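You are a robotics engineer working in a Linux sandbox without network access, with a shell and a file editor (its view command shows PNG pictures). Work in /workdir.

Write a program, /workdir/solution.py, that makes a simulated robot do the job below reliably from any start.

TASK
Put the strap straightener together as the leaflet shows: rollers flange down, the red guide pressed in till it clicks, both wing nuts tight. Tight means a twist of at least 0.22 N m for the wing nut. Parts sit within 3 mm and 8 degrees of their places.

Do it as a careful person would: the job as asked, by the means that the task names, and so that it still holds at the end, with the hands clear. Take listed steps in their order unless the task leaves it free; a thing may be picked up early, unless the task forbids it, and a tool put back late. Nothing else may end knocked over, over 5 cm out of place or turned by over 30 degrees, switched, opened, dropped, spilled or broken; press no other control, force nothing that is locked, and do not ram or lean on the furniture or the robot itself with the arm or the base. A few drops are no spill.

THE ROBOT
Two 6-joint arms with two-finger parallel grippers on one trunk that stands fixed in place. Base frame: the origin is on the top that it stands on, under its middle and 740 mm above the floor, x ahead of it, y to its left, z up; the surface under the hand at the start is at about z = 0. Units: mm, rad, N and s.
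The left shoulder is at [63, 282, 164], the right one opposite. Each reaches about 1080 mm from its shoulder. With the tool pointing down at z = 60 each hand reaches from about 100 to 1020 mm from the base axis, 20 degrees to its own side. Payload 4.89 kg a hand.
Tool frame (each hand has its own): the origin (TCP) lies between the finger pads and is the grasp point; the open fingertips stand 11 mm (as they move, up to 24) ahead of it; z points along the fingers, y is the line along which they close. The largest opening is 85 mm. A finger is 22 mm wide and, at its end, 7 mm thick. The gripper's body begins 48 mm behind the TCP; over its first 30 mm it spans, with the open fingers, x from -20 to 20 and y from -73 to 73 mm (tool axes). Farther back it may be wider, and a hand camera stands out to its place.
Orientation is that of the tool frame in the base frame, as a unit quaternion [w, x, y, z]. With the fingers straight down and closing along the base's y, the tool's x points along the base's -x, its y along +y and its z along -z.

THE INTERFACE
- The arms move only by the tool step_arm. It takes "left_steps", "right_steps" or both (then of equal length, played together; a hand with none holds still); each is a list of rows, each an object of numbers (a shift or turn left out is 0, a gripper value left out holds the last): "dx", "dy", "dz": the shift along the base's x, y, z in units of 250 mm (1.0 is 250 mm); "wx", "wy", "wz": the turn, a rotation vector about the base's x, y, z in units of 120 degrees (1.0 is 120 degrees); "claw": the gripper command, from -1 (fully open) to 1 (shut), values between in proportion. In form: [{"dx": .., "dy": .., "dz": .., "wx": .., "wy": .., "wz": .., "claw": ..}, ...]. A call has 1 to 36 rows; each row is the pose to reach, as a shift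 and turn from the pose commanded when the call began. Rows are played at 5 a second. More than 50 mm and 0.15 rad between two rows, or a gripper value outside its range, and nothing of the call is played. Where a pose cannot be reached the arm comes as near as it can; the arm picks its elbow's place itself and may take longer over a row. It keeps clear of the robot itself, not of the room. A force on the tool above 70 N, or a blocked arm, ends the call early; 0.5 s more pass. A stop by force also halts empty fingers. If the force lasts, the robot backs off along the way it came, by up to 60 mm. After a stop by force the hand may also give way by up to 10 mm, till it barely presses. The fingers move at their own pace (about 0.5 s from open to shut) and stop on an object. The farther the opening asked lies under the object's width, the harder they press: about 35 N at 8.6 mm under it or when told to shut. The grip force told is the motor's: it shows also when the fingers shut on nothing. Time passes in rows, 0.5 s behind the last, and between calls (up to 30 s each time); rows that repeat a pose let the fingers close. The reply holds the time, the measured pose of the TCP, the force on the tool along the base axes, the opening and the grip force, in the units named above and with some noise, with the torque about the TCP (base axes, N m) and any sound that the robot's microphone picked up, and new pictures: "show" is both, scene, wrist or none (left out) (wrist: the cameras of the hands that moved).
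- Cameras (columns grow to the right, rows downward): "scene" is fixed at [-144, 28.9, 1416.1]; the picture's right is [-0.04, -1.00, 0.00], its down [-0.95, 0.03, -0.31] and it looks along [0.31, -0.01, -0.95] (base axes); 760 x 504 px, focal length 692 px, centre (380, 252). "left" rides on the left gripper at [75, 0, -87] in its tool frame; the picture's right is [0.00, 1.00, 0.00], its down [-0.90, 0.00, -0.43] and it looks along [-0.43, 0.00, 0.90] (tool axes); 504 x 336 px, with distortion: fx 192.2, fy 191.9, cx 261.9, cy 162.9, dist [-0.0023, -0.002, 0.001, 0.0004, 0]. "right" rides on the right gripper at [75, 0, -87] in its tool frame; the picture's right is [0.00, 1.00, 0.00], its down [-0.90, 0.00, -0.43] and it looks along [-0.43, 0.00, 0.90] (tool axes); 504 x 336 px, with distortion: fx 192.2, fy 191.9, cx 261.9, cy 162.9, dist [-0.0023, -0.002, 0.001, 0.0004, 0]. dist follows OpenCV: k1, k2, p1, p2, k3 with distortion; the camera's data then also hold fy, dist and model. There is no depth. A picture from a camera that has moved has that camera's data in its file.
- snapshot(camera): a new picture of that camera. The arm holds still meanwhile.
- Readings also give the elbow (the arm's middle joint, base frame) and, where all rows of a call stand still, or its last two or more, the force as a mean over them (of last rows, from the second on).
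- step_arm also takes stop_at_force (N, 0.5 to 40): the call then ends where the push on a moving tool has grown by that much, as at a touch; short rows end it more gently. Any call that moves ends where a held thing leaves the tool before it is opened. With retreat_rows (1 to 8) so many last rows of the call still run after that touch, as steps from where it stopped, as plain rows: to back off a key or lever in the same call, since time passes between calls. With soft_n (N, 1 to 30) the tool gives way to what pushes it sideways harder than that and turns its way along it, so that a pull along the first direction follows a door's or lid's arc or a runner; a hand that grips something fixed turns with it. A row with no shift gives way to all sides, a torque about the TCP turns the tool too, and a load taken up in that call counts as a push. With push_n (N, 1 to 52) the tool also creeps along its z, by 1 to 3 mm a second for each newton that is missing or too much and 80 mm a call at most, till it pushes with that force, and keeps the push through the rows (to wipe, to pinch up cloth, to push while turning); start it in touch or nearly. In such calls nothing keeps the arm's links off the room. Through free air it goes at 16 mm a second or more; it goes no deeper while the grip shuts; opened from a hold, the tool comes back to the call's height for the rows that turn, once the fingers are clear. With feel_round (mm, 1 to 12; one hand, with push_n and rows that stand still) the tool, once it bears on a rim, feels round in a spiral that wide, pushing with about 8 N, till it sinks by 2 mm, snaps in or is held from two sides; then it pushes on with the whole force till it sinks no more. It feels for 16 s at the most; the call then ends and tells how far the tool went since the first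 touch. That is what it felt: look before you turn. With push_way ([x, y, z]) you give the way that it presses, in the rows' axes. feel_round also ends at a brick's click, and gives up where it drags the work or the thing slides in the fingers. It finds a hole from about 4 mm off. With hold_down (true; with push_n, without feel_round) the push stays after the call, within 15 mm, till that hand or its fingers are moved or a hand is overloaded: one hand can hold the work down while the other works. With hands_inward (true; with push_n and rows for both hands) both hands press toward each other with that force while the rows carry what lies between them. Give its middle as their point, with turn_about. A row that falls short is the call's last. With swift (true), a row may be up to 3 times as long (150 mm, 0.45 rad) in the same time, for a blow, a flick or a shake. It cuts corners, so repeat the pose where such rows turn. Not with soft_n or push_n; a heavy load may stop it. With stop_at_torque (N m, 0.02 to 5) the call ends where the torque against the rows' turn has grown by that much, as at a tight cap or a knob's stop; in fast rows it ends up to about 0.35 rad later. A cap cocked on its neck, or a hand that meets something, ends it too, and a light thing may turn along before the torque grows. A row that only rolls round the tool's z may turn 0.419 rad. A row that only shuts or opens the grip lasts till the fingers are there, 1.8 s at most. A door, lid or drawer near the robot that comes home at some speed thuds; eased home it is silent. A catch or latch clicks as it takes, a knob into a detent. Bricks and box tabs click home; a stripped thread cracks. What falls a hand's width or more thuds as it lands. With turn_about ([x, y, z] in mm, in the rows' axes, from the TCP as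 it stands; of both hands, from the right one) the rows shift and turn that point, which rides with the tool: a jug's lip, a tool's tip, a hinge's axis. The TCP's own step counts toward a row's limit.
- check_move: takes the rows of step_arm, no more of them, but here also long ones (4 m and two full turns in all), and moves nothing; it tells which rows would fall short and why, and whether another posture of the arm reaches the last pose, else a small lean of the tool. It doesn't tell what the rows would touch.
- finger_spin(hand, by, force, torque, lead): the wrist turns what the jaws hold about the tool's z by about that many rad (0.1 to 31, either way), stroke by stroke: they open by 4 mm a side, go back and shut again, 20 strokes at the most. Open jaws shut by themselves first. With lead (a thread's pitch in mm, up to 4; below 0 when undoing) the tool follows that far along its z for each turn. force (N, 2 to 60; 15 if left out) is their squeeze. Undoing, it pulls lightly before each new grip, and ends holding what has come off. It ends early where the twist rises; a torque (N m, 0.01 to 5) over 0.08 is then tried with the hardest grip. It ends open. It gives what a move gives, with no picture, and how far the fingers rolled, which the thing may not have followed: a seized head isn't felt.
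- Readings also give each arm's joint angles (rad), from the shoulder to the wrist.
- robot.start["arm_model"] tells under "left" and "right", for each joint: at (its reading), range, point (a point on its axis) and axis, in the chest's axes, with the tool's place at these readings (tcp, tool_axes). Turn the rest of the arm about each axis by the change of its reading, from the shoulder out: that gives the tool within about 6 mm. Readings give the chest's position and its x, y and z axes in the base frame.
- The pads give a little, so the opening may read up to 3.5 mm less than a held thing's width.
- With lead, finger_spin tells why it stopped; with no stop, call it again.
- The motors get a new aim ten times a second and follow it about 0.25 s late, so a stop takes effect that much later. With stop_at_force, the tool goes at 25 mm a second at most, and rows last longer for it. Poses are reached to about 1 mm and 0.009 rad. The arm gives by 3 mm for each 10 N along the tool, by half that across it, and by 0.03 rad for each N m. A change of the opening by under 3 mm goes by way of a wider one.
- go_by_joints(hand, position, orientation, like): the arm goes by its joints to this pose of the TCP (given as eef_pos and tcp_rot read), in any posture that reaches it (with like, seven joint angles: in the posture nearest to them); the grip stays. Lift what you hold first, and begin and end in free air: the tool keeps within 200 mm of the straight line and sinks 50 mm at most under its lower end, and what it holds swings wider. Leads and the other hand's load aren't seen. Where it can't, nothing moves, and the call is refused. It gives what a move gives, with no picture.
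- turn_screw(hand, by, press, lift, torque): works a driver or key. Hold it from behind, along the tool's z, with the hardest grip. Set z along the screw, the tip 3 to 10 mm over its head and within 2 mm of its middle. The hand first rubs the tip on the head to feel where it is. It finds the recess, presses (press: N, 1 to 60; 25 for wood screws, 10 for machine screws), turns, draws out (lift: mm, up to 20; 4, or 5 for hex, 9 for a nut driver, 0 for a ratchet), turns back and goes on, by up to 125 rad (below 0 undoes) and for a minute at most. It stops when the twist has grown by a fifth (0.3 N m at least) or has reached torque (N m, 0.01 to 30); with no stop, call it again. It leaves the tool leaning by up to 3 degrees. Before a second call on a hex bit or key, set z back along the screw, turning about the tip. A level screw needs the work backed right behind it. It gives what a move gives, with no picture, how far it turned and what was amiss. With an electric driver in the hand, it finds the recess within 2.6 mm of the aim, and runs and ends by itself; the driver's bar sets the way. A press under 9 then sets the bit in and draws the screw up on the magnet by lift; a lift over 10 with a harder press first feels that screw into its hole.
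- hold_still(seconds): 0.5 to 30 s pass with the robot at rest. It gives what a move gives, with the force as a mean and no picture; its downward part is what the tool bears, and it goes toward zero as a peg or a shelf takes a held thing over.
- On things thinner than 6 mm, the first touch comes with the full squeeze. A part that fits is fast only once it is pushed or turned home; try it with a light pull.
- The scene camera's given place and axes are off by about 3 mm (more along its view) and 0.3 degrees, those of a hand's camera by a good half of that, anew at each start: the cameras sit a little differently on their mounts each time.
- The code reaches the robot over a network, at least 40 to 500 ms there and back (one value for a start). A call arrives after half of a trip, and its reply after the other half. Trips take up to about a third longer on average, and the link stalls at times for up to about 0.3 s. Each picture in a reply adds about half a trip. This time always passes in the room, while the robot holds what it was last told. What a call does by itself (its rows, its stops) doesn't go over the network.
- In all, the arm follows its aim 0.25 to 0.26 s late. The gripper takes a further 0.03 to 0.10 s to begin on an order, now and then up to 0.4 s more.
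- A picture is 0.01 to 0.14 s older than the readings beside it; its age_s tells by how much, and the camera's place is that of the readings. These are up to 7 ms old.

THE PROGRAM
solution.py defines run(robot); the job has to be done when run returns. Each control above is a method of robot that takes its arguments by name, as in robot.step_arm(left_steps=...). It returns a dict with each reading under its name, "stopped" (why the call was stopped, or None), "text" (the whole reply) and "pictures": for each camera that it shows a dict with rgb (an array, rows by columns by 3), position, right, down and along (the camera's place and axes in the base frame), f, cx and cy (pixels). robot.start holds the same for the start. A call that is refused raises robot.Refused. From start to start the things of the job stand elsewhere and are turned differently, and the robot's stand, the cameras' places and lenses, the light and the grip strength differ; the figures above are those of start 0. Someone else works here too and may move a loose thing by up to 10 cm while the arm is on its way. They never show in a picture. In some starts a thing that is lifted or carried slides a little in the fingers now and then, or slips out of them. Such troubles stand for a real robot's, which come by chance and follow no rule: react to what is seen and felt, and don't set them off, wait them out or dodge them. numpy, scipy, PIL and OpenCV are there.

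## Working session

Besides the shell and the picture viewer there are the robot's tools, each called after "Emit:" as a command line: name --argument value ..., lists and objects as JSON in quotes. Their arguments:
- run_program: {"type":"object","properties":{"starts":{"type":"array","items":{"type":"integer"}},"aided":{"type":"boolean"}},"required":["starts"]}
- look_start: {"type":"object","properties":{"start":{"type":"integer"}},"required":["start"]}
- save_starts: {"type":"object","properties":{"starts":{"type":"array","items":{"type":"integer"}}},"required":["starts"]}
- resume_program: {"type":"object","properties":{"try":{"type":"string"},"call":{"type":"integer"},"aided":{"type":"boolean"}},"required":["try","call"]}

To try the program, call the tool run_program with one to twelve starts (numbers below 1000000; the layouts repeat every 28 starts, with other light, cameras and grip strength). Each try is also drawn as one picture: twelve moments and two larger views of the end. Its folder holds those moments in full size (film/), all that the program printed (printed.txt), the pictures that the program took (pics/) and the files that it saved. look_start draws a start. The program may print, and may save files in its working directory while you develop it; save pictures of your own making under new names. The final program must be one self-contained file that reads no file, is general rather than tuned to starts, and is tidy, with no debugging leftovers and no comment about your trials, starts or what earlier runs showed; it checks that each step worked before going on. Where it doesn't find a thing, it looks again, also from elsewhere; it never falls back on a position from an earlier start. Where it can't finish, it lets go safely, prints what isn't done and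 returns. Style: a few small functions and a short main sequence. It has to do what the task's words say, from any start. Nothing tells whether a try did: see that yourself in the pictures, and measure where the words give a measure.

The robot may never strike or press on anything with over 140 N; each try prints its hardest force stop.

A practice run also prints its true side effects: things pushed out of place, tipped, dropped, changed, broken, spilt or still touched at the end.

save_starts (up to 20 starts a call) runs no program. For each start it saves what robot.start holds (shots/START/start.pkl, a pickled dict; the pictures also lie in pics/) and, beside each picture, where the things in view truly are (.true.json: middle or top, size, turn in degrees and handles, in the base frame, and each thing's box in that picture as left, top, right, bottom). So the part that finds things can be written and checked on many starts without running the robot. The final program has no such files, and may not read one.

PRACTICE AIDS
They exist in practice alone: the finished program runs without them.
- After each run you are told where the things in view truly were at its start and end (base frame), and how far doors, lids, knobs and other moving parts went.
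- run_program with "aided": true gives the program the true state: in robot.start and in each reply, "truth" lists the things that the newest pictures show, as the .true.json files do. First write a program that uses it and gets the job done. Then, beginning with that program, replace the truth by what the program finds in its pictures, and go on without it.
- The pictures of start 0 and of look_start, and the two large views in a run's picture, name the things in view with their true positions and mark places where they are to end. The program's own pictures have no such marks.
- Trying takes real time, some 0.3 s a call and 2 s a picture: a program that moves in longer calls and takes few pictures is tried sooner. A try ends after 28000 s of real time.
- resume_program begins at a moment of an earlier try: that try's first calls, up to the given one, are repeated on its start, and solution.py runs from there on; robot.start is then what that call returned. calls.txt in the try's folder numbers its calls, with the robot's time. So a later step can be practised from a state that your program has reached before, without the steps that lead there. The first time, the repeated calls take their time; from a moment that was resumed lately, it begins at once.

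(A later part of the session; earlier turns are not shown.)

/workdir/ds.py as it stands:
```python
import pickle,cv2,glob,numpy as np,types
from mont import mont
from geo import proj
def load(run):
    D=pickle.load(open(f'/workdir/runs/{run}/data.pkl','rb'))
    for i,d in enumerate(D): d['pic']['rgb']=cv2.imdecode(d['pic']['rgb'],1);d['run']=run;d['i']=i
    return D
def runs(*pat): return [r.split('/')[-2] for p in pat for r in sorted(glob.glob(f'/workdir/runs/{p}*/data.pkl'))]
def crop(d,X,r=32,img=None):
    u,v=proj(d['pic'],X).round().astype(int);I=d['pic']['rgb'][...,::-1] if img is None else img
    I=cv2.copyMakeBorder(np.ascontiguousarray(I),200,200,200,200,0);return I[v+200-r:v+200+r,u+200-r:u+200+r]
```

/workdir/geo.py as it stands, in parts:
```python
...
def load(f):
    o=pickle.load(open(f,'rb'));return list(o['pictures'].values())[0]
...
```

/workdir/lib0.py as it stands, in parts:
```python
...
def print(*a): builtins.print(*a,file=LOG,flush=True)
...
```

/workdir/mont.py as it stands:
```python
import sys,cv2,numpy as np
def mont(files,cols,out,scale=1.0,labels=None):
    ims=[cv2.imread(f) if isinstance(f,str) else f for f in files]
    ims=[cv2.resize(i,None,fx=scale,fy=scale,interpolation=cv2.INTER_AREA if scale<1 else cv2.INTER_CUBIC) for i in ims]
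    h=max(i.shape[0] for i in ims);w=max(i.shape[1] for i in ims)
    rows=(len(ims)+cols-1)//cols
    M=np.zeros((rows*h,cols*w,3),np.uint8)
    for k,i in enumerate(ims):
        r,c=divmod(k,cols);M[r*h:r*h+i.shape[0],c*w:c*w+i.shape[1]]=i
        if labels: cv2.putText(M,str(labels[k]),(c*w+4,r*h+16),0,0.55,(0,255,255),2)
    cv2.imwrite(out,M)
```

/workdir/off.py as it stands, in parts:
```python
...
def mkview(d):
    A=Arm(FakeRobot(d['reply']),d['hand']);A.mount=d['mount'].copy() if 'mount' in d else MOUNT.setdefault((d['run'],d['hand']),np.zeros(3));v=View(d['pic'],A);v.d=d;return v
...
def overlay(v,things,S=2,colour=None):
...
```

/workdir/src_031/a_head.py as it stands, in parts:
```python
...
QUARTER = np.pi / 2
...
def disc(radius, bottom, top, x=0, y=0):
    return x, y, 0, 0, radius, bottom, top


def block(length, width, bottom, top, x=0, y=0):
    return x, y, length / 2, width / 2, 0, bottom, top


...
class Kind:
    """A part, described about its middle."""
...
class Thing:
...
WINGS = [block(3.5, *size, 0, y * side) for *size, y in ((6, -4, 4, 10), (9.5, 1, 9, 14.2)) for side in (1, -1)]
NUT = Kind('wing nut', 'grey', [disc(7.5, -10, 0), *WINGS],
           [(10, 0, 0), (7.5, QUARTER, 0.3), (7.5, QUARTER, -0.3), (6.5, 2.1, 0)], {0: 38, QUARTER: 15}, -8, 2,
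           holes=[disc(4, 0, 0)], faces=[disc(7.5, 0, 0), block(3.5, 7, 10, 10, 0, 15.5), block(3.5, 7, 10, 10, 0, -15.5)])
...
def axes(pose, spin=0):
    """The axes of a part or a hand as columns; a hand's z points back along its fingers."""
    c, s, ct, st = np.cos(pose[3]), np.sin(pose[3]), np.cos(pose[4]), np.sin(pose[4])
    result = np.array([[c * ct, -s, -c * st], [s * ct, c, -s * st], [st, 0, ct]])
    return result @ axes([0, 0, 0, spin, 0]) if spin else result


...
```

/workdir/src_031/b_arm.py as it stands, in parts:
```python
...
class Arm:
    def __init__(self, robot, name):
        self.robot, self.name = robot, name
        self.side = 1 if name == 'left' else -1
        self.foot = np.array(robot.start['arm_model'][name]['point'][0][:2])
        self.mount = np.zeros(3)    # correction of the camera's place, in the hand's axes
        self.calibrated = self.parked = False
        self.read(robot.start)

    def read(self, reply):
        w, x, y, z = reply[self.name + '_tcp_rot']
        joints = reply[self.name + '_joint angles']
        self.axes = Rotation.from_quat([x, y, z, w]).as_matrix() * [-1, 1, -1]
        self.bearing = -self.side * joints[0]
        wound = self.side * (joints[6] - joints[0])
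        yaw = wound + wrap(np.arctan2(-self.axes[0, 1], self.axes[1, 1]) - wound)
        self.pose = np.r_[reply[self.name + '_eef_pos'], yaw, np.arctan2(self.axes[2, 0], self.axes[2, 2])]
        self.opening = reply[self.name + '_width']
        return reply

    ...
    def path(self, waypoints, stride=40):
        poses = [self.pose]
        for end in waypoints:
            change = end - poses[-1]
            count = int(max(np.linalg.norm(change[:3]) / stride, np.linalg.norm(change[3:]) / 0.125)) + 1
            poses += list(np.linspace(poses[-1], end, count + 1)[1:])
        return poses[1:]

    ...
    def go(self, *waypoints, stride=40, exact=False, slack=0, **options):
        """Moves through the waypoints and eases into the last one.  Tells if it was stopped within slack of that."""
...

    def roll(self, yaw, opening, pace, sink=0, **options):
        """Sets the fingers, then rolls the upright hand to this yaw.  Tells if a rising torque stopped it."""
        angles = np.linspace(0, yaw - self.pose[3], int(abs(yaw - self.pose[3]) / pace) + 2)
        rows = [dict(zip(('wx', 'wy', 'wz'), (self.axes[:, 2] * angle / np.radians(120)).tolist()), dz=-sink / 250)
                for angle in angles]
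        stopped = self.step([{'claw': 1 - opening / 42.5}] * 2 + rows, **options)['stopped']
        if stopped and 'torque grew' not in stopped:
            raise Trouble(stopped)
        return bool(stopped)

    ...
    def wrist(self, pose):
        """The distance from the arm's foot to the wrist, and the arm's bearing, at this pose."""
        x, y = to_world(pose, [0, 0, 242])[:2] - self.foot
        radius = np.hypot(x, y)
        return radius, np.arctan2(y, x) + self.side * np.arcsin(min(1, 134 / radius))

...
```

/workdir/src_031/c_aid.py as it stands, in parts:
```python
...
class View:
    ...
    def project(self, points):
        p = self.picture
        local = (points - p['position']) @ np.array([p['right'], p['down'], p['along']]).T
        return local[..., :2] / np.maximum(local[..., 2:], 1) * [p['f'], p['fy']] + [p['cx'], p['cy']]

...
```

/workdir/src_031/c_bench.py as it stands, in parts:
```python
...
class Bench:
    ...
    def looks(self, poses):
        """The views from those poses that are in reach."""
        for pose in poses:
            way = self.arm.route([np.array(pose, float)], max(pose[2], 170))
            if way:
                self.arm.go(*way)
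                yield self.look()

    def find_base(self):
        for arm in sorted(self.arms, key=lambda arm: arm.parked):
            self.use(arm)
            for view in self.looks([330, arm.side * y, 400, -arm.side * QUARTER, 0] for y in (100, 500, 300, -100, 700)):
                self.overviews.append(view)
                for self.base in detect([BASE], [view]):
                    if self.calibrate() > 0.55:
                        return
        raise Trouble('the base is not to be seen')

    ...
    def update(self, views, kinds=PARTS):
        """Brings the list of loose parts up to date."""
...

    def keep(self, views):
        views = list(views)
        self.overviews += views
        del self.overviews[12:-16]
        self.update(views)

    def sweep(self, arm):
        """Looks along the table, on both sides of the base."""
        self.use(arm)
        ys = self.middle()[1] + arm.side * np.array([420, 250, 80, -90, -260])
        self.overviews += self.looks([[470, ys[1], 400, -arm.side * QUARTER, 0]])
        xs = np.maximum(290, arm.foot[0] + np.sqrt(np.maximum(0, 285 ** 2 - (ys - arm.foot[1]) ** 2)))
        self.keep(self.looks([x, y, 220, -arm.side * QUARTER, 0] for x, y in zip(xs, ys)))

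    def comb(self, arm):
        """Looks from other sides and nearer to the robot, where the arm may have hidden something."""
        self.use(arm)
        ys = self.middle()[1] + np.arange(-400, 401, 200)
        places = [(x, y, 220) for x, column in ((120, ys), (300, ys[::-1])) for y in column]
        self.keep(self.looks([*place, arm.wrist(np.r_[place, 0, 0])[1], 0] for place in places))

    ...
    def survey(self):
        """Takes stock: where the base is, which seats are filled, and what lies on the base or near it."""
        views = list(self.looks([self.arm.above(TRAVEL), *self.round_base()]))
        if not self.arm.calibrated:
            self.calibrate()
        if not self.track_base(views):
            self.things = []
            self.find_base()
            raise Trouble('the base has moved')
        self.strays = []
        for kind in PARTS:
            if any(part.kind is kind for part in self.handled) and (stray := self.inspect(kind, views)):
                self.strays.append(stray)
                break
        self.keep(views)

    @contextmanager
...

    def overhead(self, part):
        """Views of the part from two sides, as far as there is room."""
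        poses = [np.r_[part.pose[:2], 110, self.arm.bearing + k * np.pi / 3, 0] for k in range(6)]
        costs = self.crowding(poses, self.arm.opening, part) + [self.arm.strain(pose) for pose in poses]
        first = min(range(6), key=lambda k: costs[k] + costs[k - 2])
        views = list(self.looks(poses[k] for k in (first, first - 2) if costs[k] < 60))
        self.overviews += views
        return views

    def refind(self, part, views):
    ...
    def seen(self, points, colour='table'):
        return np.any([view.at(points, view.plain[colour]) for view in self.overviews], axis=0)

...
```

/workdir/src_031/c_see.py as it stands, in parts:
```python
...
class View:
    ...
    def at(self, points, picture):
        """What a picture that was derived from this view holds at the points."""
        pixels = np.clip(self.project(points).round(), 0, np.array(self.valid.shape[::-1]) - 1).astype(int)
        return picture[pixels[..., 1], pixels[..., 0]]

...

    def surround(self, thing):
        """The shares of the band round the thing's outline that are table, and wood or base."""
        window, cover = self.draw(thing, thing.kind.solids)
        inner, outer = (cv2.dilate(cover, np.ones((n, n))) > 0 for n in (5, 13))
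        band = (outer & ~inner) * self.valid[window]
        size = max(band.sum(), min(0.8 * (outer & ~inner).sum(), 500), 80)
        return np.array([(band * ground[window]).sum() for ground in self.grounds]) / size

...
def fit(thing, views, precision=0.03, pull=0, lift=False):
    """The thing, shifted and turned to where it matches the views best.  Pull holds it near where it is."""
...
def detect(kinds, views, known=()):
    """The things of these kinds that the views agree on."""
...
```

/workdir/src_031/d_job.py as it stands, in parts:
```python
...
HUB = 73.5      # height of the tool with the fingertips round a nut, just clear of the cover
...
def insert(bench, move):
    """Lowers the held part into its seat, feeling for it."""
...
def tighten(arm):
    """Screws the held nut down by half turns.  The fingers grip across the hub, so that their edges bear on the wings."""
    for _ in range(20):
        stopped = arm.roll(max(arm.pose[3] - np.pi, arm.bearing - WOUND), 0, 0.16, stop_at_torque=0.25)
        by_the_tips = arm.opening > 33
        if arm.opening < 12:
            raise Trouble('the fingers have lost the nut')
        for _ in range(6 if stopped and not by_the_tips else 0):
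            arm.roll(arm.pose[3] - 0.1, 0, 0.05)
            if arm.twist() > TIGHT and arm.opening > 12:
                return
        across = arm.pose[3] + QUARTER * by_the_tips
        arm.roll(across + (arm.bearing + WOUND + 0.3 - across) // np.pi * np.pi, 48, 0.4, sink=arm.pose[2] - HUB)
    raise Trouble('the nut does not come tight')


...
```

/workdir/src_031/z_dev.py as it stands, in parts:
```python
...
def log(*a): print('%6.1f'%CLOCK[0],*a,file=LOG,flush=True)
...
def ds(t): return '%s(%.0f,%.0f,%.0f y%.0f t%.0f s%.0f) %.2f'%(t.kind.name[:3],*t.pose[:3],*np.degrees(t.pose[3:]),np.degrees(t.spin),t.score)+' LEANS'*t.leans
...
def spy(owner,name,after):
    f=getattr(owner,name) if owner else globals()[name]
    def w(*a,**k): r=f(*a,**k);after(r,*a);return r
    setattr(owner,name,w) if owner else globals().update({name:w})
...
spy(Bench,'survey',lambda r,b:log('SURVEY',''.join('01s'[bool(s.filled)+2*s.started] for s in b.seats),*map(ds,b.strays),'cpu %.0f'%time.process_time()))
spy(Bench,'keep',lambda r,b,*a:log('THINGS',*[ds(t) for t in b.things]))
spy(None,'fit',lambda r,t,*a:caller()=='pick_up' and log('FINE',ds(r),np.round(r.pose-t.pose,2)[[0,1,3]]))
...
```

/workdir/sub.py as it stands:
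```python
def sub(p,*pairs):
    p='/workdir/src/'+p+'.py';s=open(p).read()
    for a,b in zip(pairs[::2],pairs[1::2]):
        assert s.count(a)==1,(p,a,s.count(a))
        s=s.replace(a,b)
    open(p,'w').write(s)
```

```bash
cd /workdir && cat > /tmp/e1.py <<'EOF'
import sys;sys.path.insert(0,'/workdir')
from sub import sub
sub('c_see', '''        pixels = np.clip(self.project(points).round(), 0, np.array(self.valid.shape[::-1]) - 1).astype(int)''',
 '''        pixels = np.clip(self.project(points).round(), 0, np.array(picture.shape[::-1]) - 1).astype(int)''',
'''    def surround(self, thing):''','''    def stripped(self):
        """The same view with only what it shows of bare surfaces."""
        view = copy(self)
        view.maps = view.edges = view.valid = view.grounds = None
        return view

    def surround(self, thing):''')
sub('c_bench','''                self.overviews.append(view)
''','''                self.remember([view])
''',
'''    def keep(self, views):
        views = list(views)
        self.overviews += views
        del self.overviews[12:-16]
        self.update(views)
''','''    def remember(self, views):
        """Keeps what the first and the latest views show of free space.  Gives the views as a list."""
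        views = list(views)
        self.overviews += [view.stripped() for view in views]
        del self.overviews[12:-16]
        return views
''',
'''        self.overviews += self.looks([[470, ys[1], 400, -arm.side * QUARTER, 0]])''','''        self.remember(self.looks([[470, ys[1], 400, -arm.side * QUARTER, 0]]))''',
'''        self.keep(self.looks([x, y, 220, -arm.side * QUARTER, 0] for x, y in zip(xs, ys)))''','''        self.update(self.remember(self.looks([x, y, 220, -arm.side * QUARTER, 0] for x, y in zip(xs, ys))))''',
'''        self.keep(self.looks([*place, arm.wrist(np.r_[place, 0, 0])[1], 0] for place in places))''','''        self.update(self.remember(self.looks([*place, arm.wrist(np.r_[place, 0, 0])[1], 0] for place in places)))''',
'''        self.keep(views)
''','''        self.update(self.remember(views))
''',
'''        views = list(self.looks(poses[k] for k in (first, first - 2) if costs[k] < 60))
        self.overviews += views
        return views
''','''        return self.remember(self.looks(poses[k] for k in (first, first - 2) if costs[k] < 60))
''')
sub('b_arm','''    def roll(self, yaw, opening, pace, sink=0, **options):''','''    def roll(self, yaw, opening, pace, **options):''',
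'''        rows = [dict(zip(('wx', 'wy', 'wz'), (self.axes[:, 2] * angle / np.radians(120)).tolist()), dz=-sink / 250)
                for angle in angles]''','''        rows = [dict(zip(('wx', 'wy', 'wz'), (self.axes[:, 2] * angle / np.radians(120)).tolist())) for angle in angles]''')
sub('d_job','''48, 0.4, sink=arm.pose[2] - HUB)
''','''48, 0.4)
        arm.go(np.r_[arm.pose[:2], HUB, arm.pose[3], 0])
''')
sub('z_dev',"spy(Bench,'keep',lambda r,b,*a:log('THINGS',*[ds(t) for t in b.things]))","spy(Bench,'update',lambda r,b,v,k=None:k or log('THINGS',*[ds(t) for t in b.things]))")
EOF
python3 /tmp/e1.py && ./mk z_dev && grep -n "tighten" runs/031_start44/log.txt | sed -n 1,30p | cut -c1-260
```

```text
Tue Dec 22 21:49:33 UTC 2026
313:1168.5 r tighten/roll/step {'stop_at_torque': 0.25} [293.6, -26.6, 78.6] w 15.4 F [-3.0, 0.0, -1.9]  T [-0.02, 0.02, 0.01]
314:1178.0 r tighten/roll/step {'stop_at_torque': 0.25} [293.9, -26.3, 72.8] w 15.1 F [-2.8, -0.6, -0.1]  T [0.11, -0.03, 0.03]
315:1187.5 r tighten/roll/step {'stop_at_torque': 0.25} [294.5, -26.4, 74.9] w 15.0 F [0.5, -0.5, 0.8]  T [0.19, -0.04, -0.02]
316:1196.8 r tighten/roll/step {'stop_at_torque': 0.25} [295.0, -26.5, 73.5] w 15.0 F [0.2, -1.1, -0.4]  T [-0.02, 0.02, -0.01]
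317:1206.6 r tighten/roll/step {'stop_at_torque': 0.25} [295.1, -26.8, 72.7] w 15.7 F [1.3, 1.3, -4.3]  T [0.0, -0.02, -0.04]
318:1217.4 r tighten/roll/step {'stop_at_torque': 0.25} [294.6, -26.6, 73.7] w 15.1 F [0.5, 0.0, -0.3]  T [0.03, -0.05, -0.01]
319:1227.1 r tighten/roll/step {'stop_at_torque': 0.25} [294.9, -26.6, 73.4] w 15.3 F [3.2, -0.5, 1.0]  T [0.08, -0.06, 0.06]
320:1237.0 r tighten/roll/step {'stop_at_torque': 0.25} [294.7, -26.6, 73.7] w 15.3 F [0.5, 0.4, -0.5]  T [0.09, -0.02, -0.04]
321:1246.2 r tighten/roll/step {'stop_at_torque': 0.25} [294.4, -26.7, 74.7] w 15.2 F [0.5, 1.9, 0.5]  T [-0.03, -0.04, 0.06]
322:1257.3 r tighten/roll/step {'stop_at_torque': 0.25} [294.9, -26.6, 72.1] w 15.1 F [0.3, 0.4, -2.2]  T [0.1, -0.05, 0.0]
323:1266.8 r tighten/roll/step {'stop_at_torque': 0.25} [294.5, -26.4, 74.5] w 15.3 F [1.2, 3.1, 0.2]  T [0.04, 0.02, 0.03]
324:1277.2 r tighten/roll/step {'stop_at_torque': 0.25} [294.8, -26.3, 73.3] w 15.3 F [1.1, -1.4, 0.4]  T [0.06, 0.02, 0.02]
325:1283.1 r tighten/roll/step {'stop_at_torque': 0.25} [294.5, -26.3, 73.8] w 15.2 F [0.2, -0.2, 0.0] stopped in row 6 (right hand): the torque grew by the amount asked;  T [0.01, 0.01, -0.09]
326:1286.7 r tighten/twist {'seconds': 0.5} [294.3, -26.2, 73.7] w 15.8 F [-0.5, 1.3, 1.4]  T [-0.09, 0.02, 0.11]
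327:1288.2 r tighten/twist {'seconds': 0.5} [294.3, -26.2, 73.7] w 15.8 F [-0.9, 0.0, 0.5]  T [0.12, 0.01, 0.08]
328:1289.6 r tighten/twist {'seconds': 0.5} [294.3, -26.2, 73.7] w 15.8 F [-0.3, -0.9, 2.3]  T [0.08, -0.01, 0.09]
329:1293.2 r tighten/twist {'seconds': 0.5} [294.2, -26.4, 73.5] w 16.2 F [-0.1, 0.0, -0.1]  T [0.0, 0.0, 0.12]
330:1294.6 r tighten/twist {'seconds': 0.5} [294.2, -26.4, 73.5] w 16.2 F [0.6, -0.6, 0.1]  T [0.01, -0.03, 0.13]
331:1296.1 r tighten/twist {'seconds': 0.5} [294.2, -26.4, 73.5] w 16.2 F [0.2, -0.7, 0.3]  T [0.03, -0.01, 0.08]
332:1299.6 r tighten/twist {'seconds': 0.5} [294.2, -26.4, 73.5] w 16.2 F [0.3, 0.6, -0.5]  T [0.03, 0.01, 0.09]
333:1301.1 r tighten/twist {'seconds': 0.5} [294.2, -26.4, 73.5] w 16.2 F [-0.1, -0.4, -0.3]  T [0.02, 0.0, 0.11]
334:1302.5 r tighten/twist {'seconds': 0.5} [294.2, -26.4, 73.5] w 16.2 F [-0.7, -0.2, 0.1]  T [0.02, -0.02, 0.04]
335:1306.2 r tighten/twist {'seconds': 0.5} [294.1, -26.3, 73.5] w 16.2 F [-0.4, 0.3, -0.6]  T [0.04, -0.02, 0.04]
336:1307.5 r tighten/twist {'seconds': 0.5} [294.1, -26.3, 73.5] w 16.2 F [1.3, 0.6, 1.0]  T [0.08, -0.06, -0.01]
337:1309.0 r tighten/twist {'seconds': 0.5} [294.1, -26.3, 73.5] w 16.2 F [-0.1, 0.5, -0.2]  T [0.05, -0.03, 0.03]
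338:1312.7 r tighten/twist {'seconds': 0.5} [294.3, -26.4, 73.5] w 15.4 F [0.2, -0.3, 0.3]  T [0.02, -0.1, 0.12]
339:1314.2 r tighten/twist {'seconds': 0.5} [294.3, -26.4, 73.5] w 15.4 F [1.1, -1.4, 0.8]  T [0.07, 0.09, 0.07]
340:1315.6 r tighten/twist {'seconds': 0.5} [294.3, -26.4, 73.5] w 15.4 F [1.1, 0.5, 0.5]  T [-0.01, -0.07, 0.09]
341:1319.1 r tighten/twist {'seconds': 0.5} [294.4, -26.5, 73.4] w 16.2 F [-1.0, 1.0, 0.0]  T [-0.03, -0.25, 0.25]
342:1320.6 r tighten/twist {'seconds': 0.5} [294.4, -26.5, 73.4] w 16.2 F [-0.4, -1.1, 0.4]  T [0.21, -0.08, 0.2]
```

```bash
cd /workdir && cat > t50.py <<'EOF'
# all nut truths that are not upright
import pickle,glob,numpy as np
for f in sorted(glob.glob('runs/0[23]*/data.pkl')):
    D=pickle.load(open(f,'rb'));seen=[]
    for i,d in enumerate(D):
        for x in d['truth'] or []:
            if x['name']=='wing nut' and x['tilt']>8 and x['centre'][2]<40:
                c=np.array(x['centre'])
                s=[s for s in seen if np.linalg.norm(s[0]-c)<2]
                if s: s[0][2].append(i)
                else: seen.append((c,x,[i]))
    for c,x,I in seen: print(f[5:-9],c.round(1).tolist(),x['tilt'],x.get('yaw'),I[:12],len(I))
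EOF
python3 t50.py | cut -c1-170 | tail -50; python3 -c "
import pickle
D=pickle.load(open('/workdir/runs/031_start39/data.pkl','rb'))
print([x for d in D[133:140] for x in d['truth'] or [] if x['name']=='wing nut'][:3])"
```

```text
026_start10 [390.0, -109.0, 8.0] 90 6.0 [146, 147, 148, 149, 150, 151] 6
028_start20 [285.0, 88.0, 28.0] 75 -139.0 [183, 184, 185, 186, 187, 188, 189, 190, 191, 192, 193, 194] 33
028_start26 [286.0, -212.0, 8.0] 90 172.0 [117, 118, 119, 120, 121, 122, 123, 124, 125, 126, 127, 128] 13
028_start26 [284.0, -223.0, 7.0] 121 178.0 [130, 131, 132, 133, 134, 135, 136, 137, 138, 139, 140, 141] 26
028_start26 [286.0, -215.0, 7.0] 121 -170.0 [156, 157, 158, 159, 160, 161, 162, 163, 164, 165, 166, 167] 230
028_start27 [39.0, 72.0, 8.0] 90 -42.0 [108, 109, 110, 111, 112, 113, 114, 115, 116, 117, 118, 119] 368
029_start12 [311.0, -204.0, 7.0] 121 13.0 [140, 141, 142, 143, 144, 145, 146, 147] 8
029_start12 [361.0, -96.0, 14.0] 180 88.0 [155, 156, 157, 158, 159, 160, 161, 162] 8
029_start12 [358.0, -95.0, 14.0] 180 79.0 [163, 164, 165, 166, 167, 168, 169, 170, 171, 172, 173, 174] 13
029_start12 [321.0, -226.0, 10.0] 180 -42.0 [183, 184, 185, 186, 187, 188, 189, 190, 191, 192, 193, 194] 59
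029_start12 [352.0, -144.0, 7.0] 121 -134.0 [243, 244, 245, 246, 247, 248, 249, 250] 8
029_start12 [289.0, -224.0, 7.0] 121 -150.0 [251, 252, 253, 254, 255, 256, 257, 258] 8
029_start14 [237.0, 124.0, 28.0] 180 -174.0 [238, 239, 240, 241, 242, 243, 244, 245, 246, 247, 248, 249] 60
029_start14 [345.0, 133.0, 7.0] 121 -57.0 [251, 252, 253, 254, 255, 256, 257, 258, 259, 260, 261, 262] 20
029_start14 [291.0, 235.0, 7.0] 121 -30.0 [271, 272, 273, 274, 275, 276, 277, 278, 279, 280, 281, 282] 14
029_start14 [236.0, 126.0, 28.0] 180 -173.0 [298, 299, 300, 301, 302, 303, 304] 7
029_start14 [315.0, 111.0, 13.0] 34 167.0 [298, 299, 300, 301, 302, 303, 304] 7
029_start19 [321.0, -128.0, 7.0] 121 -59.0 [314, 315, 316, 317, 318, 319, 320, 321, 322, 323, 324, 325] 42
029_start19 [346.0, 116.0, 8.0] 90 -21.0 [328, 329, 330, 331, 332, 333, 334, 335] 8
029_start19 [345.0, 232.0, 8.0] 90 0.0 [336, 337, 338, 339, 340, 341, 342, 343] 8
029_start21 [344.0, 27.0, 7.0] 121 -133.0 [187, 188, 189, 190, 191, 192, 193, 194, 195, 196, 197, 198] 68
029_start21 [280.0, 59.0, 26.0] 90 24.0 [201, 202, 203, 204, 205, 206, 207, 208, 209, 210, 211, 212] 42
029_start21 [272.0, 66.0, 26.0] 90 27.0 [243, 244, 245, 246, 247, 248, 249, 250, 251, 252, 253, 254] 12
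029_start22 [303.0, 107.0, 10.0] 78 -40.0 [202, 203, 204, 205, 206, 207, 208, 209, 210, 211, 212, 213] 115
029_start22 [352.0, -83.0, 7.0] 121 -35.0 [223, 224, 225, 226, 227, 228, 229, 230, 231, 232, 233, 234] 54
030_start37 [22.0, -296.0, 7.0] 121 -92.0 [105, 106, 107, 108, 109, 110, 111, 112, 113, 114, 115, 116] 574
031_start38 [159.0, -52.0, 7.0] 121 -56.0 [151, 152, 153, 154, 155, 156, 157, 158] 8
031_start38 [380.0, 90.0, 7.0] 121 0.0 [159, 160, 161, 162, 163, 164, 165, 166] 8
031_start39 [16.0, -278.0, 12.0] 45 177.0 [133, 134, 135, 136, 137, 138, 139, 140, 141, 142, 143, 144] 536
031_start43 [288.0, 402.0, 8.0] 90 39.0 [166, 167, 168, 169, 170, 171, 172, 173] 8
031_start43 [320.0, 793.0, 8.0] 90 60.0 [174, 175, 176, 177, 178, 179, 180, 181] 8
031_start44 [271.0, -321.0, 10.0] 180 63.0 [140, 141, 143, 145, 146] 5
031_start46 [155.0, -75.0, 12.0] 45 120.0 [132, 133, 134, 135, 136, 137, 138, 139, 140, 141, 142, 143] 557
[{'name': 'wing nut', 'centre': [16.0, -278.0, 12.0], 'size': [38.0, 15.0, 20.0], 'yaw': 177.0, 'tilt': 45, 'foot_top_z': [-9.0, 34.0]}, {'name': 'wing nut', 'centre': [199.0, -6.0, 56.0], 'size': [38.0, 15.0, 20.0], 'yaw': -144.0, 'tilt': 0, 'foot_top_z': [46.0, 66.0]}, {'name': 'wing nut', 'centre': [16.0, -278.0, 12.0], 'size': [38.0, 15.0, 20.0], 'yaw': 177.0, 'tilt': 45, 'foot_top_z': [-9.0, 34.0]}]
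```

```bash
cd /workdir && cat > /tmp/e2.py <<'EOF'
import sys;sys.path.insert(0,'/workdir')
from sub import sub
sub('a_head','''NUT = Kind('wing nut', 'grey', [disc(7.5, -10, 0), *WINGS],
           [(10, 0, 0), (7.5, QUARTER, 0.3), (7.5, QUARTER, -0.3), (6.5, 2.1, 0)], {0: 38, QUARTER: 15}, -8, 2,
           holes=[disc(4, 0, 0)], faces=[disc(7.5, 0, 0), block(3.5, 7, 10, 10, 0, 15.5), block(3.5, 7, 10, 10, 0, -15.5)])''',
'''NUT = Kind('wing nut', 'grey', [disc(7.5, -10, 0), *WINGS],
           [(10, 0, 0), (7.5, QUARTER, 0.3), (7.5, QUARTER, -0.3), (6.5, 2.1, 0), (12, QUARTER / 2, QUARTER), (9.5, np.pi, 0)],
           {0: 38, QUARTER: 15}, -8, 2, holes=[disc(4, z, z) for z in (0, -10)],
           faces=[disc(7.5, 0, 0), block(3.5, 7, 10, 10, 0, 15.5), block(3.5, 7, 10, 10, 0, -15.5)])''')
EOF
python3 /tmp/e2.py && cat > t51.py <<'EOF'
# nut detection per group of views (as the program groups them), against truth
from off import *
import sys,itertools
def f(t): return '(%.0f,%.0f,%.0f t%.0f s%.0f) %.2f'%(*t.pose[:3],np.degrees(t.pose[4]),np.degrees(t.spin),t.score)
OLD=len(sys.argv)>2 and sys.argv[2]=='old'
if OLD: NUT.rests=NUT.rests[:4];NUT.holes=NUT.holes[:1]
for r in ds.runs(*sys.argv[1].split(',')):
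    D=ds.load(r);n=0
    for tag,g in itertools.groupby(D,key=lambda d:d['tag']):
        g=list(g)
        if not any(k in tag for k in ('sweep/','comb','overhead','choose/look','survey')) or 'calibrate' in tag: continue
        if 'survey' in tag and sum(g[0]['filled'])<14: continue
        T={}
        for d in g:
            for x in d['truth'] or []:
                if x['name']=='wing nut' and x['centre'][2]<20: T[tuple(x['centre'])]=x
        if ('overhead' in tag or 'choose/look' in tag):
            c=np.array(g[0]['reply'][g[0]['hand']+'_eef_pos']);T={k:x for k,x in T.items() if np.linalg.norm(np.array(k[:2])-c[:2])<45}
        if not T: continue
        n+=1
        if n>9: break
        V=[mkview(d) for d in g[-6:]]
        F=detect([NUT],V)
        o=[]
        for k,x in T.items():
            m=[t for t in F if np.linalg.norm(t.pose[:2]-k[:2])<12]
            ok=bool(m) and abs(np.degrees(m[0].pose[4])-x['tilt'])<35
            o.append('%s t%d %s%s'%(np.int32(k).tolist(),x['tilt'],f(m[0]) if m else '-','' if ok or not m else ' WRONG'))
        print(r[:3],r[9:],g[0]['i'],tag.replace('/looks','').replace('/remember','').split('/')[-1][:8] if 'keep' not in tag else tag.split('/')[-3],len(V),'|',' | '.join(o),flush=True)
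EOF
(python3 t51.py 030 > /tmp/n030.txt &  python3 t51.py 031 > /tmp/n031.txt; wait); cat /tmp/n030.txt /tmp/n031.txt | cut -c1-170
```

```text
030 28 5 look 1 | [230, -255, 10] t0 - | [386, -223, 10] t0 (385,-218,10 t0 s0) 0.65
030 28 6 keep 5 | [230, -255, 10] t0 (230,-254,10 t0 s0) 0.69 | [386, -223, 10] t0 (385,-222,10 t0 s0) 0.66
030 28 62 look 1 | [230, -255, 10] t0 (233,-255,10 t0 s0) 0.67 | [386, -223, 10] t0 (388,-223,10 t0 s0) 0.69
030 28 63 keep 5 | [230, -255, 10] t0 (231,-254,10 t0 s0) 0.74 | [386, -223, 10] t0 (386,-223,10 t0 s0) 0.72
030 28 68 keep 6 | [230, -255, 10] t0 (231,-255,10 t0 s0) 0.71 | [386, -223, 10] t0 (386,-223,10 t0 s0) 0.64
030 28 81 look 1 | [230, -255, 10] t0 (233,-255,10 t0 s0) 0.63 | [386, -223, 10] t0 (388,-223,10 t0 s0) 0.69
030 28 82 keep 5 | [230, -255, 10] t0 (231,-254,10 t0 s0) 0.72 | [386, -223, 10] t0 (387,-223,10 t0 s0) 0.71
030 28 87 keep 6 | [230, -255, 10] t0 (231,-254,10 t0 s0) 0.72 | [386, -223, 10] t0 (386,-223,10 t0 s0) 0.64
030 28 100 look 1 | [230, -255, 10] t0 (233,-254,10 t0 s0) 0.59 | [386, -223, 10] t0 (388,-223,10 t0 s0) 0.68
030 29 5 look 1 | [379, -302, 10] t0 - | [92, -185, 10] t0 -
030 29 6 keep 5 | [379, -302, 10] t0 (379,-302,10 t0 s0) 0.68 | [92, -185, 10] t0 (93,-186,10 t0 s0) 0.53
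030 29 87 look 5 | [379, -302, 10] t0 - | [92, -185, 10] t0 (93,-184,10 t0 s0) 0.72
030 29 92 look 1 | [92, -185, 10] t0 (92,-186,10 t0 s0) 0.77
030 29 96 look 1 | [379, -302, 10] t0 (379,-302,10 t0 s0) 0.77
030 30 5 look 1 | [227, -301, 10] t0 -
030 30 6 keep 5 | [227, -301, 10] t0 (226,-299,10 t0 s0) 0.71 | [85, -292, 10] t0 (85,-290,10 t0 s0) 0.66
030 30 93 look 5 | [227, -301, 10] t0 (226,-300,10 t0 s0) 0.72
030 30 98 look 1 | [227, -301, 10] t0 (227,-299,10 t0 s0) 0.56
030 30 102 look 1 | [85, -292, 10] t0 (85,-292,10 t0 s0) 0.67
030 30 104 look 5 | [290, -247, 10] t0 (289,-246,10 t0 s0) 0.75
030 30 109 look 1 | [290, -247, 10] t0 (289,-246,10 t0 s0) 0.80
030 31 5 look 1 | [-12, -219, 10] t0 - | [114, -164, 10] t0 -
030 31 6 keep 5 | [-12, -219, 10] t0 (-10,-219,10 t0 s0) 0.57 | [114, -164, 10] t0 (115,-164,10 t0 s0) 0.57
030 31 89 look 5 | [-12, -219, 10] t0 (-9,-219,10 t0 s0) 0.63 | [114, -164, 10] t0 (116,-164,10 t0 s0) 0.57
030 31 94 look 1 | [114, -164, 10] t0 (115,-164,10 t0 s0) 0.63
030 31 98 look 1 | [-12, -219, 10] t0 (-11,-219,10 t0 s0) 0.63
030 32 5 look 1 | [97, -135, 10] t0 - | [362, 121, 10] t0 (363,121,10 t0 s0) 0.71
030 32 6 keep 5 | [97, -135, 10] t0 (98,-136,10 t0 s0) 0.58 | [362, 121, 10] t0 (362,121,10 t0 s0) 0.67
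030 32 86 look 5 | [97, -135, 10] t0 (99,-135,10 t0 s0) 0.63 | [362, 121, 10] t0 (363,121,10 t0 s0) 0.58
030 32 91 look 1 | [97, -135, 10] t0 (98,-135,10 t0 s0) 0.72
030 32 95 look 1 | [362, 121, 10] t0 (364,121,10 t0 s0) 0.75
030 33 5 look 1 | [114, -66, 10] t0 -
030 33 6 keep 5 | [114, -66, 10] t0 (114,-67,10 t0 s0) 0.66 | [10, -271, 10] t0 (10,-271,10 t0 s0) 0.76
030 33 86 look 5 | [114, -66, 10] t0 (113,-66,10 t0 s0) 0.66 | [10, -271, 10] t0 -
030 33 91 look 1 | [114, -66, 10] t0 (112,-66,10 t0 s0) 0.74
030 33 95 look 1 | [10, -271, 10] t0 (10,-270,10 t0 s0) 0.74
030 34 5 look 1 | [172, -157, 10] t0 - | [161, -61, 10] t0 -
030 34 6 keep 5 | [172, -157, 10] t0 (171,-157,10 t0 s0) 0.66 | [161, -61, 10] t0 (161,-61,10 t0 s0) 0.72
030 34 86 look 5 | [172, -157, 10] t0 (171,-157,10 t0 s0) 0.72 | [161, -61, 10] t0 (160,-62,10 t0 s0) 0.76
030 34 91 look 1 | [161, -61, 10] t0 (160,-61,10 t0 s0) 0.77
030 34 95 look 1 | [172, -157, 10] t0 (171,-157,10 t0 s0) 0.74
030 35 5 look 1 | [448, -42, 10] t0 (448,-48,6 t120 s0) 0.47 WRONG | [234, -246, 10] t0 -
030 35 6 keep 5 | [448, -42, 10] t0 (447,-43,10 t0 s0) 0.66 | [234, -246, 10] t0 (233,-247,10 t0 s0) 0.71
030 35 56 look 1 | [448, -42, 10] t0 (449,-43,10 t0 s0) 0.59 | [234, -246, 10] t0 (236,-246,10 t0 s0) 0.69
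030 35 57 keep 5 | [448, -42, 10] t0 (447,-42,10 t0 s0) 0.67 | [234, -246, 10] t0 (235,-246,10 t0 s0) 0.79
030 35 99 look 5 | [448, -42, 10] t0 (447,-42,10 t0 s0) 0.61 | [234, -246, 10] t0 (234,-245,10 t0 s0) 0.67
030 35 104 look 1 | [448, -42, 10] t0 (449,-41,10 t0 s0) 0.80
030 35 108 look 1 | [234, -246, 10] t0 (234,-246,10 t0 s0) 0.77
030 36 5 look 1 | [167, -260, 10] t0 - | [357, -301, 10] t0 -
030 36 6 keep 5 | [167, -260, 10] t0 (166,-260,10 t0 s0) 0.73 | [357, -301, 10] t0 (355,-301,10 t0 s0) 0.66
030 36 86 look 5 | [167, -260, 10] t0 - | [357, -301, 10] t0 -
030 36 91 look 1 | [167, -260, 10] t0 (167,-259,10 t0 s0) 0.76
030 36 95 look 1 | [357, -301, 10] t0 (357,-301,10 t0 s0) 0.77
030 37 5 look 1 | [36, -157, 10] t0 - | [23, -239, 10] t0 -
030 37 6 keep 5 | [36, -157, 10] t0 (35,-158,10 t0 s0) 0.55 | [23, -239, 10] t0 (22,-240,10 t0 s0) 0.61
030 37 94 look 5 | [36, -157, 10] t0 (37,-158,10 t0 s0) 0.52 | [23, -239, 10] t0 -
030 37 99 look 1 | [36, -157, 10] t0 (37,-157,10 t0 s0) 0.56
030 37 103 look 1 | [23, -239, 10] t0 (22,-240,10 t0 s0) 0.67
030 37 105 look 6 | [22, -296, 7] t121 -
030 37 115 look 1 | [22, -296, 7] t121 -
030 37 116 keep 5 | [22, -296, 7] t121 (21,-298,6 t120 s0) 0.67
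030 37 121 look 6 | [22, -296, 7] t121 -
031 38 5 look 1 | [375, -146, 10] t0 -
031 38 6 keep 5 | [375, -146, 10] t0 (375,-146,10 t0 s0) 0.71 | [143, -121, 10] t0 (143,-121,10 t0 s0) 0.68
031 38 63 look 1 | [375, -146, 10] t0 (374,-147,10 t0 s0) 0.77
031 38 144 look 5 | [375, -146, 10] t0 (375,-147,10 t0 s0) 0.76 | [143, -121, 10] t0 (143,-121,10 t0 s0) 0.72
031 38 149 look 1 | [143, -121, 10] t0 (143,-121,10 t0 s0) 0.78
031 38 151 look 5 | [375, -146, 10] t0 - | [159, -52, 7] t121 (161,-52,6 t120 s0) 0.63
031 38 156 look 2 | [159, -52, 7] t121 (161,-52,6 t120 s0) 0.60
031 38 159 look 5 | [375, -146, 10] t0 - | [380, 90, 7] t121 (381,90,6 t120 s0) 0.62
031 38 164 look 2 | [380, 90, 7] t121 (381,90,6 t120 s0) 0.66
031 39 5 look 1 | [27, -273, 10] t0 - | [379, -321, 10] t0 -
031 39 6 keep 5 | [27, -273, 10] t0 (28,-272,10 t0 s0) 0.61 | [379, -321, 10] t0 (378,-321,10 t0 s0) 0.69
031 39 122 look 5 | [27, -273, 10] t0 (27,-272,10 t0 s0) 0.52 | [379, -321, 10] t0 -
031 39 127 look 1 | [379, -321, 10] t0 (379,-320,10 t0 s0) 0.75
031 39 131 look 1 | [27, -273, 10] t0 (27,-272,10 t0 s0) 0.63
031 39 133 look 5 | [16, -278, 12] t45 (16,-278,12 t45 s90) 0.55
031 39 138 look 1 | [16, -278, 12] t45 (16,-278,12 t45 s90) 0.50
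031 39 139 look 5 | [16, -278, 12] t45 (16,-277,12 t45 s90) 0.60
031 39 144 look 1 | [16, -278, 12] t45 -
031 40 5 look 1 | [149, -202, 10] t0 - | [440, -116, 10] t0 (440,-118,12 t45 s90) 0.59 WRONG
031 40 6 keep 5 | [149, -202, 10] t0 (149,-203,10 t0 s0) 0.60 | [440, -116, 10] t0 (440,-116,10 t0 s0) 0.69
031 40 149 look 1 | [149, -202, 10] t0 - | [440, -116, 10] t0 (440,-118,12 t45 s90) 0.62 WRONG
031 40 150 keep 5 | [149, -202, 10] t0 (150,-203,10 t0 s0) 0.62 | [440, -116, 10] t0 (440,-116,10 t0 s0) 0.69
031 40 160 look 1 | [149, -202, 10] t0 - | [440, -116, 10] t0 (440,-119,12 t45 s90) 0.59 WRONG
031 40 161 keep 5 | [149, -202, 10] t0 (150,-203,10 t0 s0) 0.62 | [440, -116, 10] t0 (440,-116,10 t0 s0) 0.66
031 40 166 keep 6 | [149, -202, 10] t0 (150,-203,10 t0 s0) 0.55 | [440, -116, 10] t0 (440,-117,10 t0 s0) 0.65
031 40 181 look 1 | [149, -202, 10] t0 - | [440, -116, 10] t0 (440,-118,12 t45 s90) 0.62 WRONG
031 40 182 keep 5 | [149, -202, 10] t0 (150,-203,10 t0 s0) 0.62 | [440, -116, 10] t0 (440,-117,10 t0 s0) 0.68
031 42 5 look 1 | [174, -106, 10] t0 - | [404, -293, 10] t0 -
031 42 6 keep 5 | [174, -106, 10] t0 (175,-107,10 t0 s0) 0.69 | [404, -293, 10] t0 (404,-292,10 t0 s0) 0.64
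031 42 182 look 1 | [174, -106, 10] t0 - | [404, -293, 10] t0 -
031 42 183 keep 5 | [174, -106, 10] t0 (175,-107,10 t0 s0) 0.71 | [404, -293, 10] t0 (404,-293,10 t0 s0) 0.69
031 42 199 look 1 | [174, -106, 10] t0 - | [404, -293, 10] t0 -
031 42 200 keep 5 | [174, -106, 10] t0 (174,-107,10 t0 s0) 0.72 | [404, -293, 10] t0 (409,-294,12 t45 s90) 0.57 WRONG
031 42 205 keep 6 | [174, -106, 10] t0 (175,-106,10 t0 s0) 0.63 | [404, -293, 10] t0 (404,-293,10 t0 s0) 0.69
031 42 224 look 1 | [174, -106, 10] t0 - | [404, -293, 10] t0 -
031 42 225 keep 5 | [174, -106, 10] t0 (175,-107,10 t0 s0) 0.69 | [404, -293, 10] t0 (405,-292,10 t0 s0) 0.65
031 43 6 look 1 | [180, 613, 10] t0 - | [253, 327, 10] t0 -
031 43 7 keep 5 | [180, 613, 10] t0 (180,614,10 t0 s0) 0.63 | [253, 327, 10] t0 (252,328,10 t0 s0) 0.71
031 43 102 look 1 | [180, 613, 10] t0 - | [253, 327, 10] t0 -
031 43 103 keep 5 | [180, 613, 10] t0 (180,614,10 t0 s0) 0.69 | [253, 327, 10] t0 (253,328,10 t0 s0) 0.73
031 43 108 keep 6 | [180, 613, 10] t0 (181,613,10 t0 s0) 0.69 | [253, 327, 10] t0 (253,327,10 t0 s0) 0.75
031 43 141 look 5 | [180, 613, 10] t0 (180,614,10 t0 s0) 0.76 | [253, 327, 10] t0 (252,329,10 t0 s0) 0.71
031 43 146 look 1 | [180, 613, 10] t0 (179,613,10 t0 s0) 0.80
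031 43 148 look 5 | [321, 377, 10] t0 (321,377,10 t0 s0) 0.72 | [253, 327, 10] t0 (252,328,10 t0 s0) 0.71
031 43 153 look 1 | [321, 377, 10] t0 (321,377,10 t0 s0) 0.79
031 44 5 look 1 | [176, -121, 10] t0 - | [248, -362, 10] t0 -
031 44 6 keep 5 | [176, -121, 10] t0 (176,-121,10 t0 s0) 0.63 | [248, -362, 10] t0 (247,-361,10 t0 s0) 0.63
031 44 90 look 1 | [176, -121, 10] t0 (175,-121,10 t0 s0) 0.74
031 44 123 look 5 | [176, -121, 10] t0 (175,-121,10 t0 s0) 0.69 | [248, -362, 10] t0 (246,-362,10 t0 s0) 0.44
031 44 128 look 1 | [176, -121, 10] t0 (175,-122,10 t0 s0) 0.75
031 44 132 look 1 | [248, -362, 10] t0 (247,-362,10 t0 s0) 0.61
031 44 133 keep 5 | [248, -362, 10] t0 (247,-362,10 t0 s0) 0.70
031 44 138 look 1 | [248, -362, 10] t0 (248,-361,10 t0 s0) 0.75
031 44 140 look 5 | [271, -321, 10] t180 (270,-320,10 t180 s0) 0.53
031 45 5 look 1 | [126, 43, 10] t0 (122,36,12 t45 s90) 0.36 WRONG | [230, -341, 10] t0 -
031 45 6 keep 5 | [126, 43, 10] t0 (126,42,10 t0 s0) 0.71 | [230, -341, 10] t0 (229,-342,10 t0 s0) 0.61
031 45 135 look 5 | [126, 43, 10] t0 (126,42,10 t0 s0) 0.75 | [230, -341, 10] t0 -
031 45 140 look 1 | [126, 43, 10] t0 (126,43,10 t0 s0) 0.79
031 45 142 look 5 | [186, 49, 10] t0 (185,49,10 t0 s0) 0.55 | [230, -341, 10] t0 -
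031 45 147 look 1 | [186, 49, 10] t0 (185,50,10 t0 s0) 0.72
031 45 151 look 1 | [230, -341, 10] t0 (229,-340,10 t0 s0) 0.76
031 46 5 look 1 | [159, -80, 10] t0 - | [237, -263, 10] t0 -
031 46 6 keep 5 | [159, -80, 10] t0 (158,-80,10 t0 s0) 0.73 | [237, -263, 10] t0 (236,-263,10 t0 s0) 0.72
031 46 125 look 5 | [159, -80, 10] t0 (159,-79,10 t0 s0) 0.70 | [237, -263, 10] t0 (236,-262,10 t0 s0) 0.59
031 46 130 look 1 | [159, -80, 10] t0 (159,-80,10 t0 s0) 0.79
031 46 132 look 5 | [155, -75, 12] t45 (154,-75,12 t45 s90) 0.38 | [237, -263, 10] t0 (237,-262,10 t0 s0) 0.60
031 46 137 look 1 | [237, -263, 10] t0 (236,-262,10 t0 s0) 0.82
031 46 141 look 1 | [155, -75, 12] t45 -
031 46 142 keep 5 | [155, -75, 12] t45 -
031 46 147 keep 6 | [155, -75, 12] t45 (155,-78,10 t0 s0) 0.39 WRONG
031 47 5 look 1 | [221, -117, 10] t0 - | [51, -197, 10] t0 -
031 47 6 keep 5 | [221, -117, 10] t0 (221,-118,10 t0 s0) 0.68 | [51, -197, 10] t0 (51,-197,10 t0 s0) 0.66
031 47 124 look 1 | [221, -117, 10] t0 - | [51, -197, 10] t0 -
031 47 125 keep 5 | [221, -117, 10] t0 (221,-118,10 t0 s0) 0.72 | [51, -197, 10] t0 (51,-197,10 t0 s0) 0.67
031 47 148 look 2 | [221, -117, 10] t0 (222,-118,10 t0 s0) 0.74
031 47 171 look 1 | [221, -117, 10] t0 - | [51, -197, 10] t0 -
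031 47 172 keep 5 | [221, -117, 10] t0 (220,-118,10 t0 s0) 0.72 | [51, -197, 10] t0 (51,-197,10 t0 s0) 0.68
031 47 213 look 5 | [221, -117, 10] t0 (221,-117,10 t0 s0) 0.61 | [51, -197, 10] t0 -
031 47 218 look 1 | [221, -117, 10] t0 (220,-118,10 t0 s0) 0.77
```

```bash
cd /workdir && cat > t52.py <<'EOF'
from off import *
import sys
ims=[]
for run,idx,X,yaw in (('031_start46',range(132,160),(155,-75,12),120),('031_start39',range(133,150),(16,-278,12),177)):
    D=ds.load(run);n=0
    for i in idx:
        d=D[i];v=mkview(d);u,w=v.project(np.array(X,float)).round().astype(int)
        if not(25<u<480 and 25<w<310) or v.valid[w,u]==0: continue
        t=max((fit(Thing(NUT,np.r_[X,np.radians(yaw)+k*QUARTER,QUARTER/2],QUARTER),[v]) for k in range(4)),key=lambda t:t.score)
        rgb=cv2.undistort(d['pic']['rgb'],v.lens,np.array(d['pic']['dist']))
        a=cv2.resize(rgb[w-22:w+22,u-22:u+22,::-1],None,fx=4,fy=4,interpolation=cv2.INTER_CUBIC)
        b=overlay(v,[t],4,'grey')[4*(w-22):4*(w+22),4*(u-22):4*(u+22)]
        cv2.putText(a,'%d %.2f'%(i,t.score),(3,15),0,.5,(0,255,255),1)
        ims.append(np.vstack([a,b]));n+=1
        if n==7: break
while len(ims)%7: ims.append(ims[0]*0)
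cv2.imwrite('v/a.png',np.vstack([np.hstack(ims[i:i+7]) for i in range(0,len(ims),7)]))
EOF
python3 t52.py
```

```text
(no output)
```

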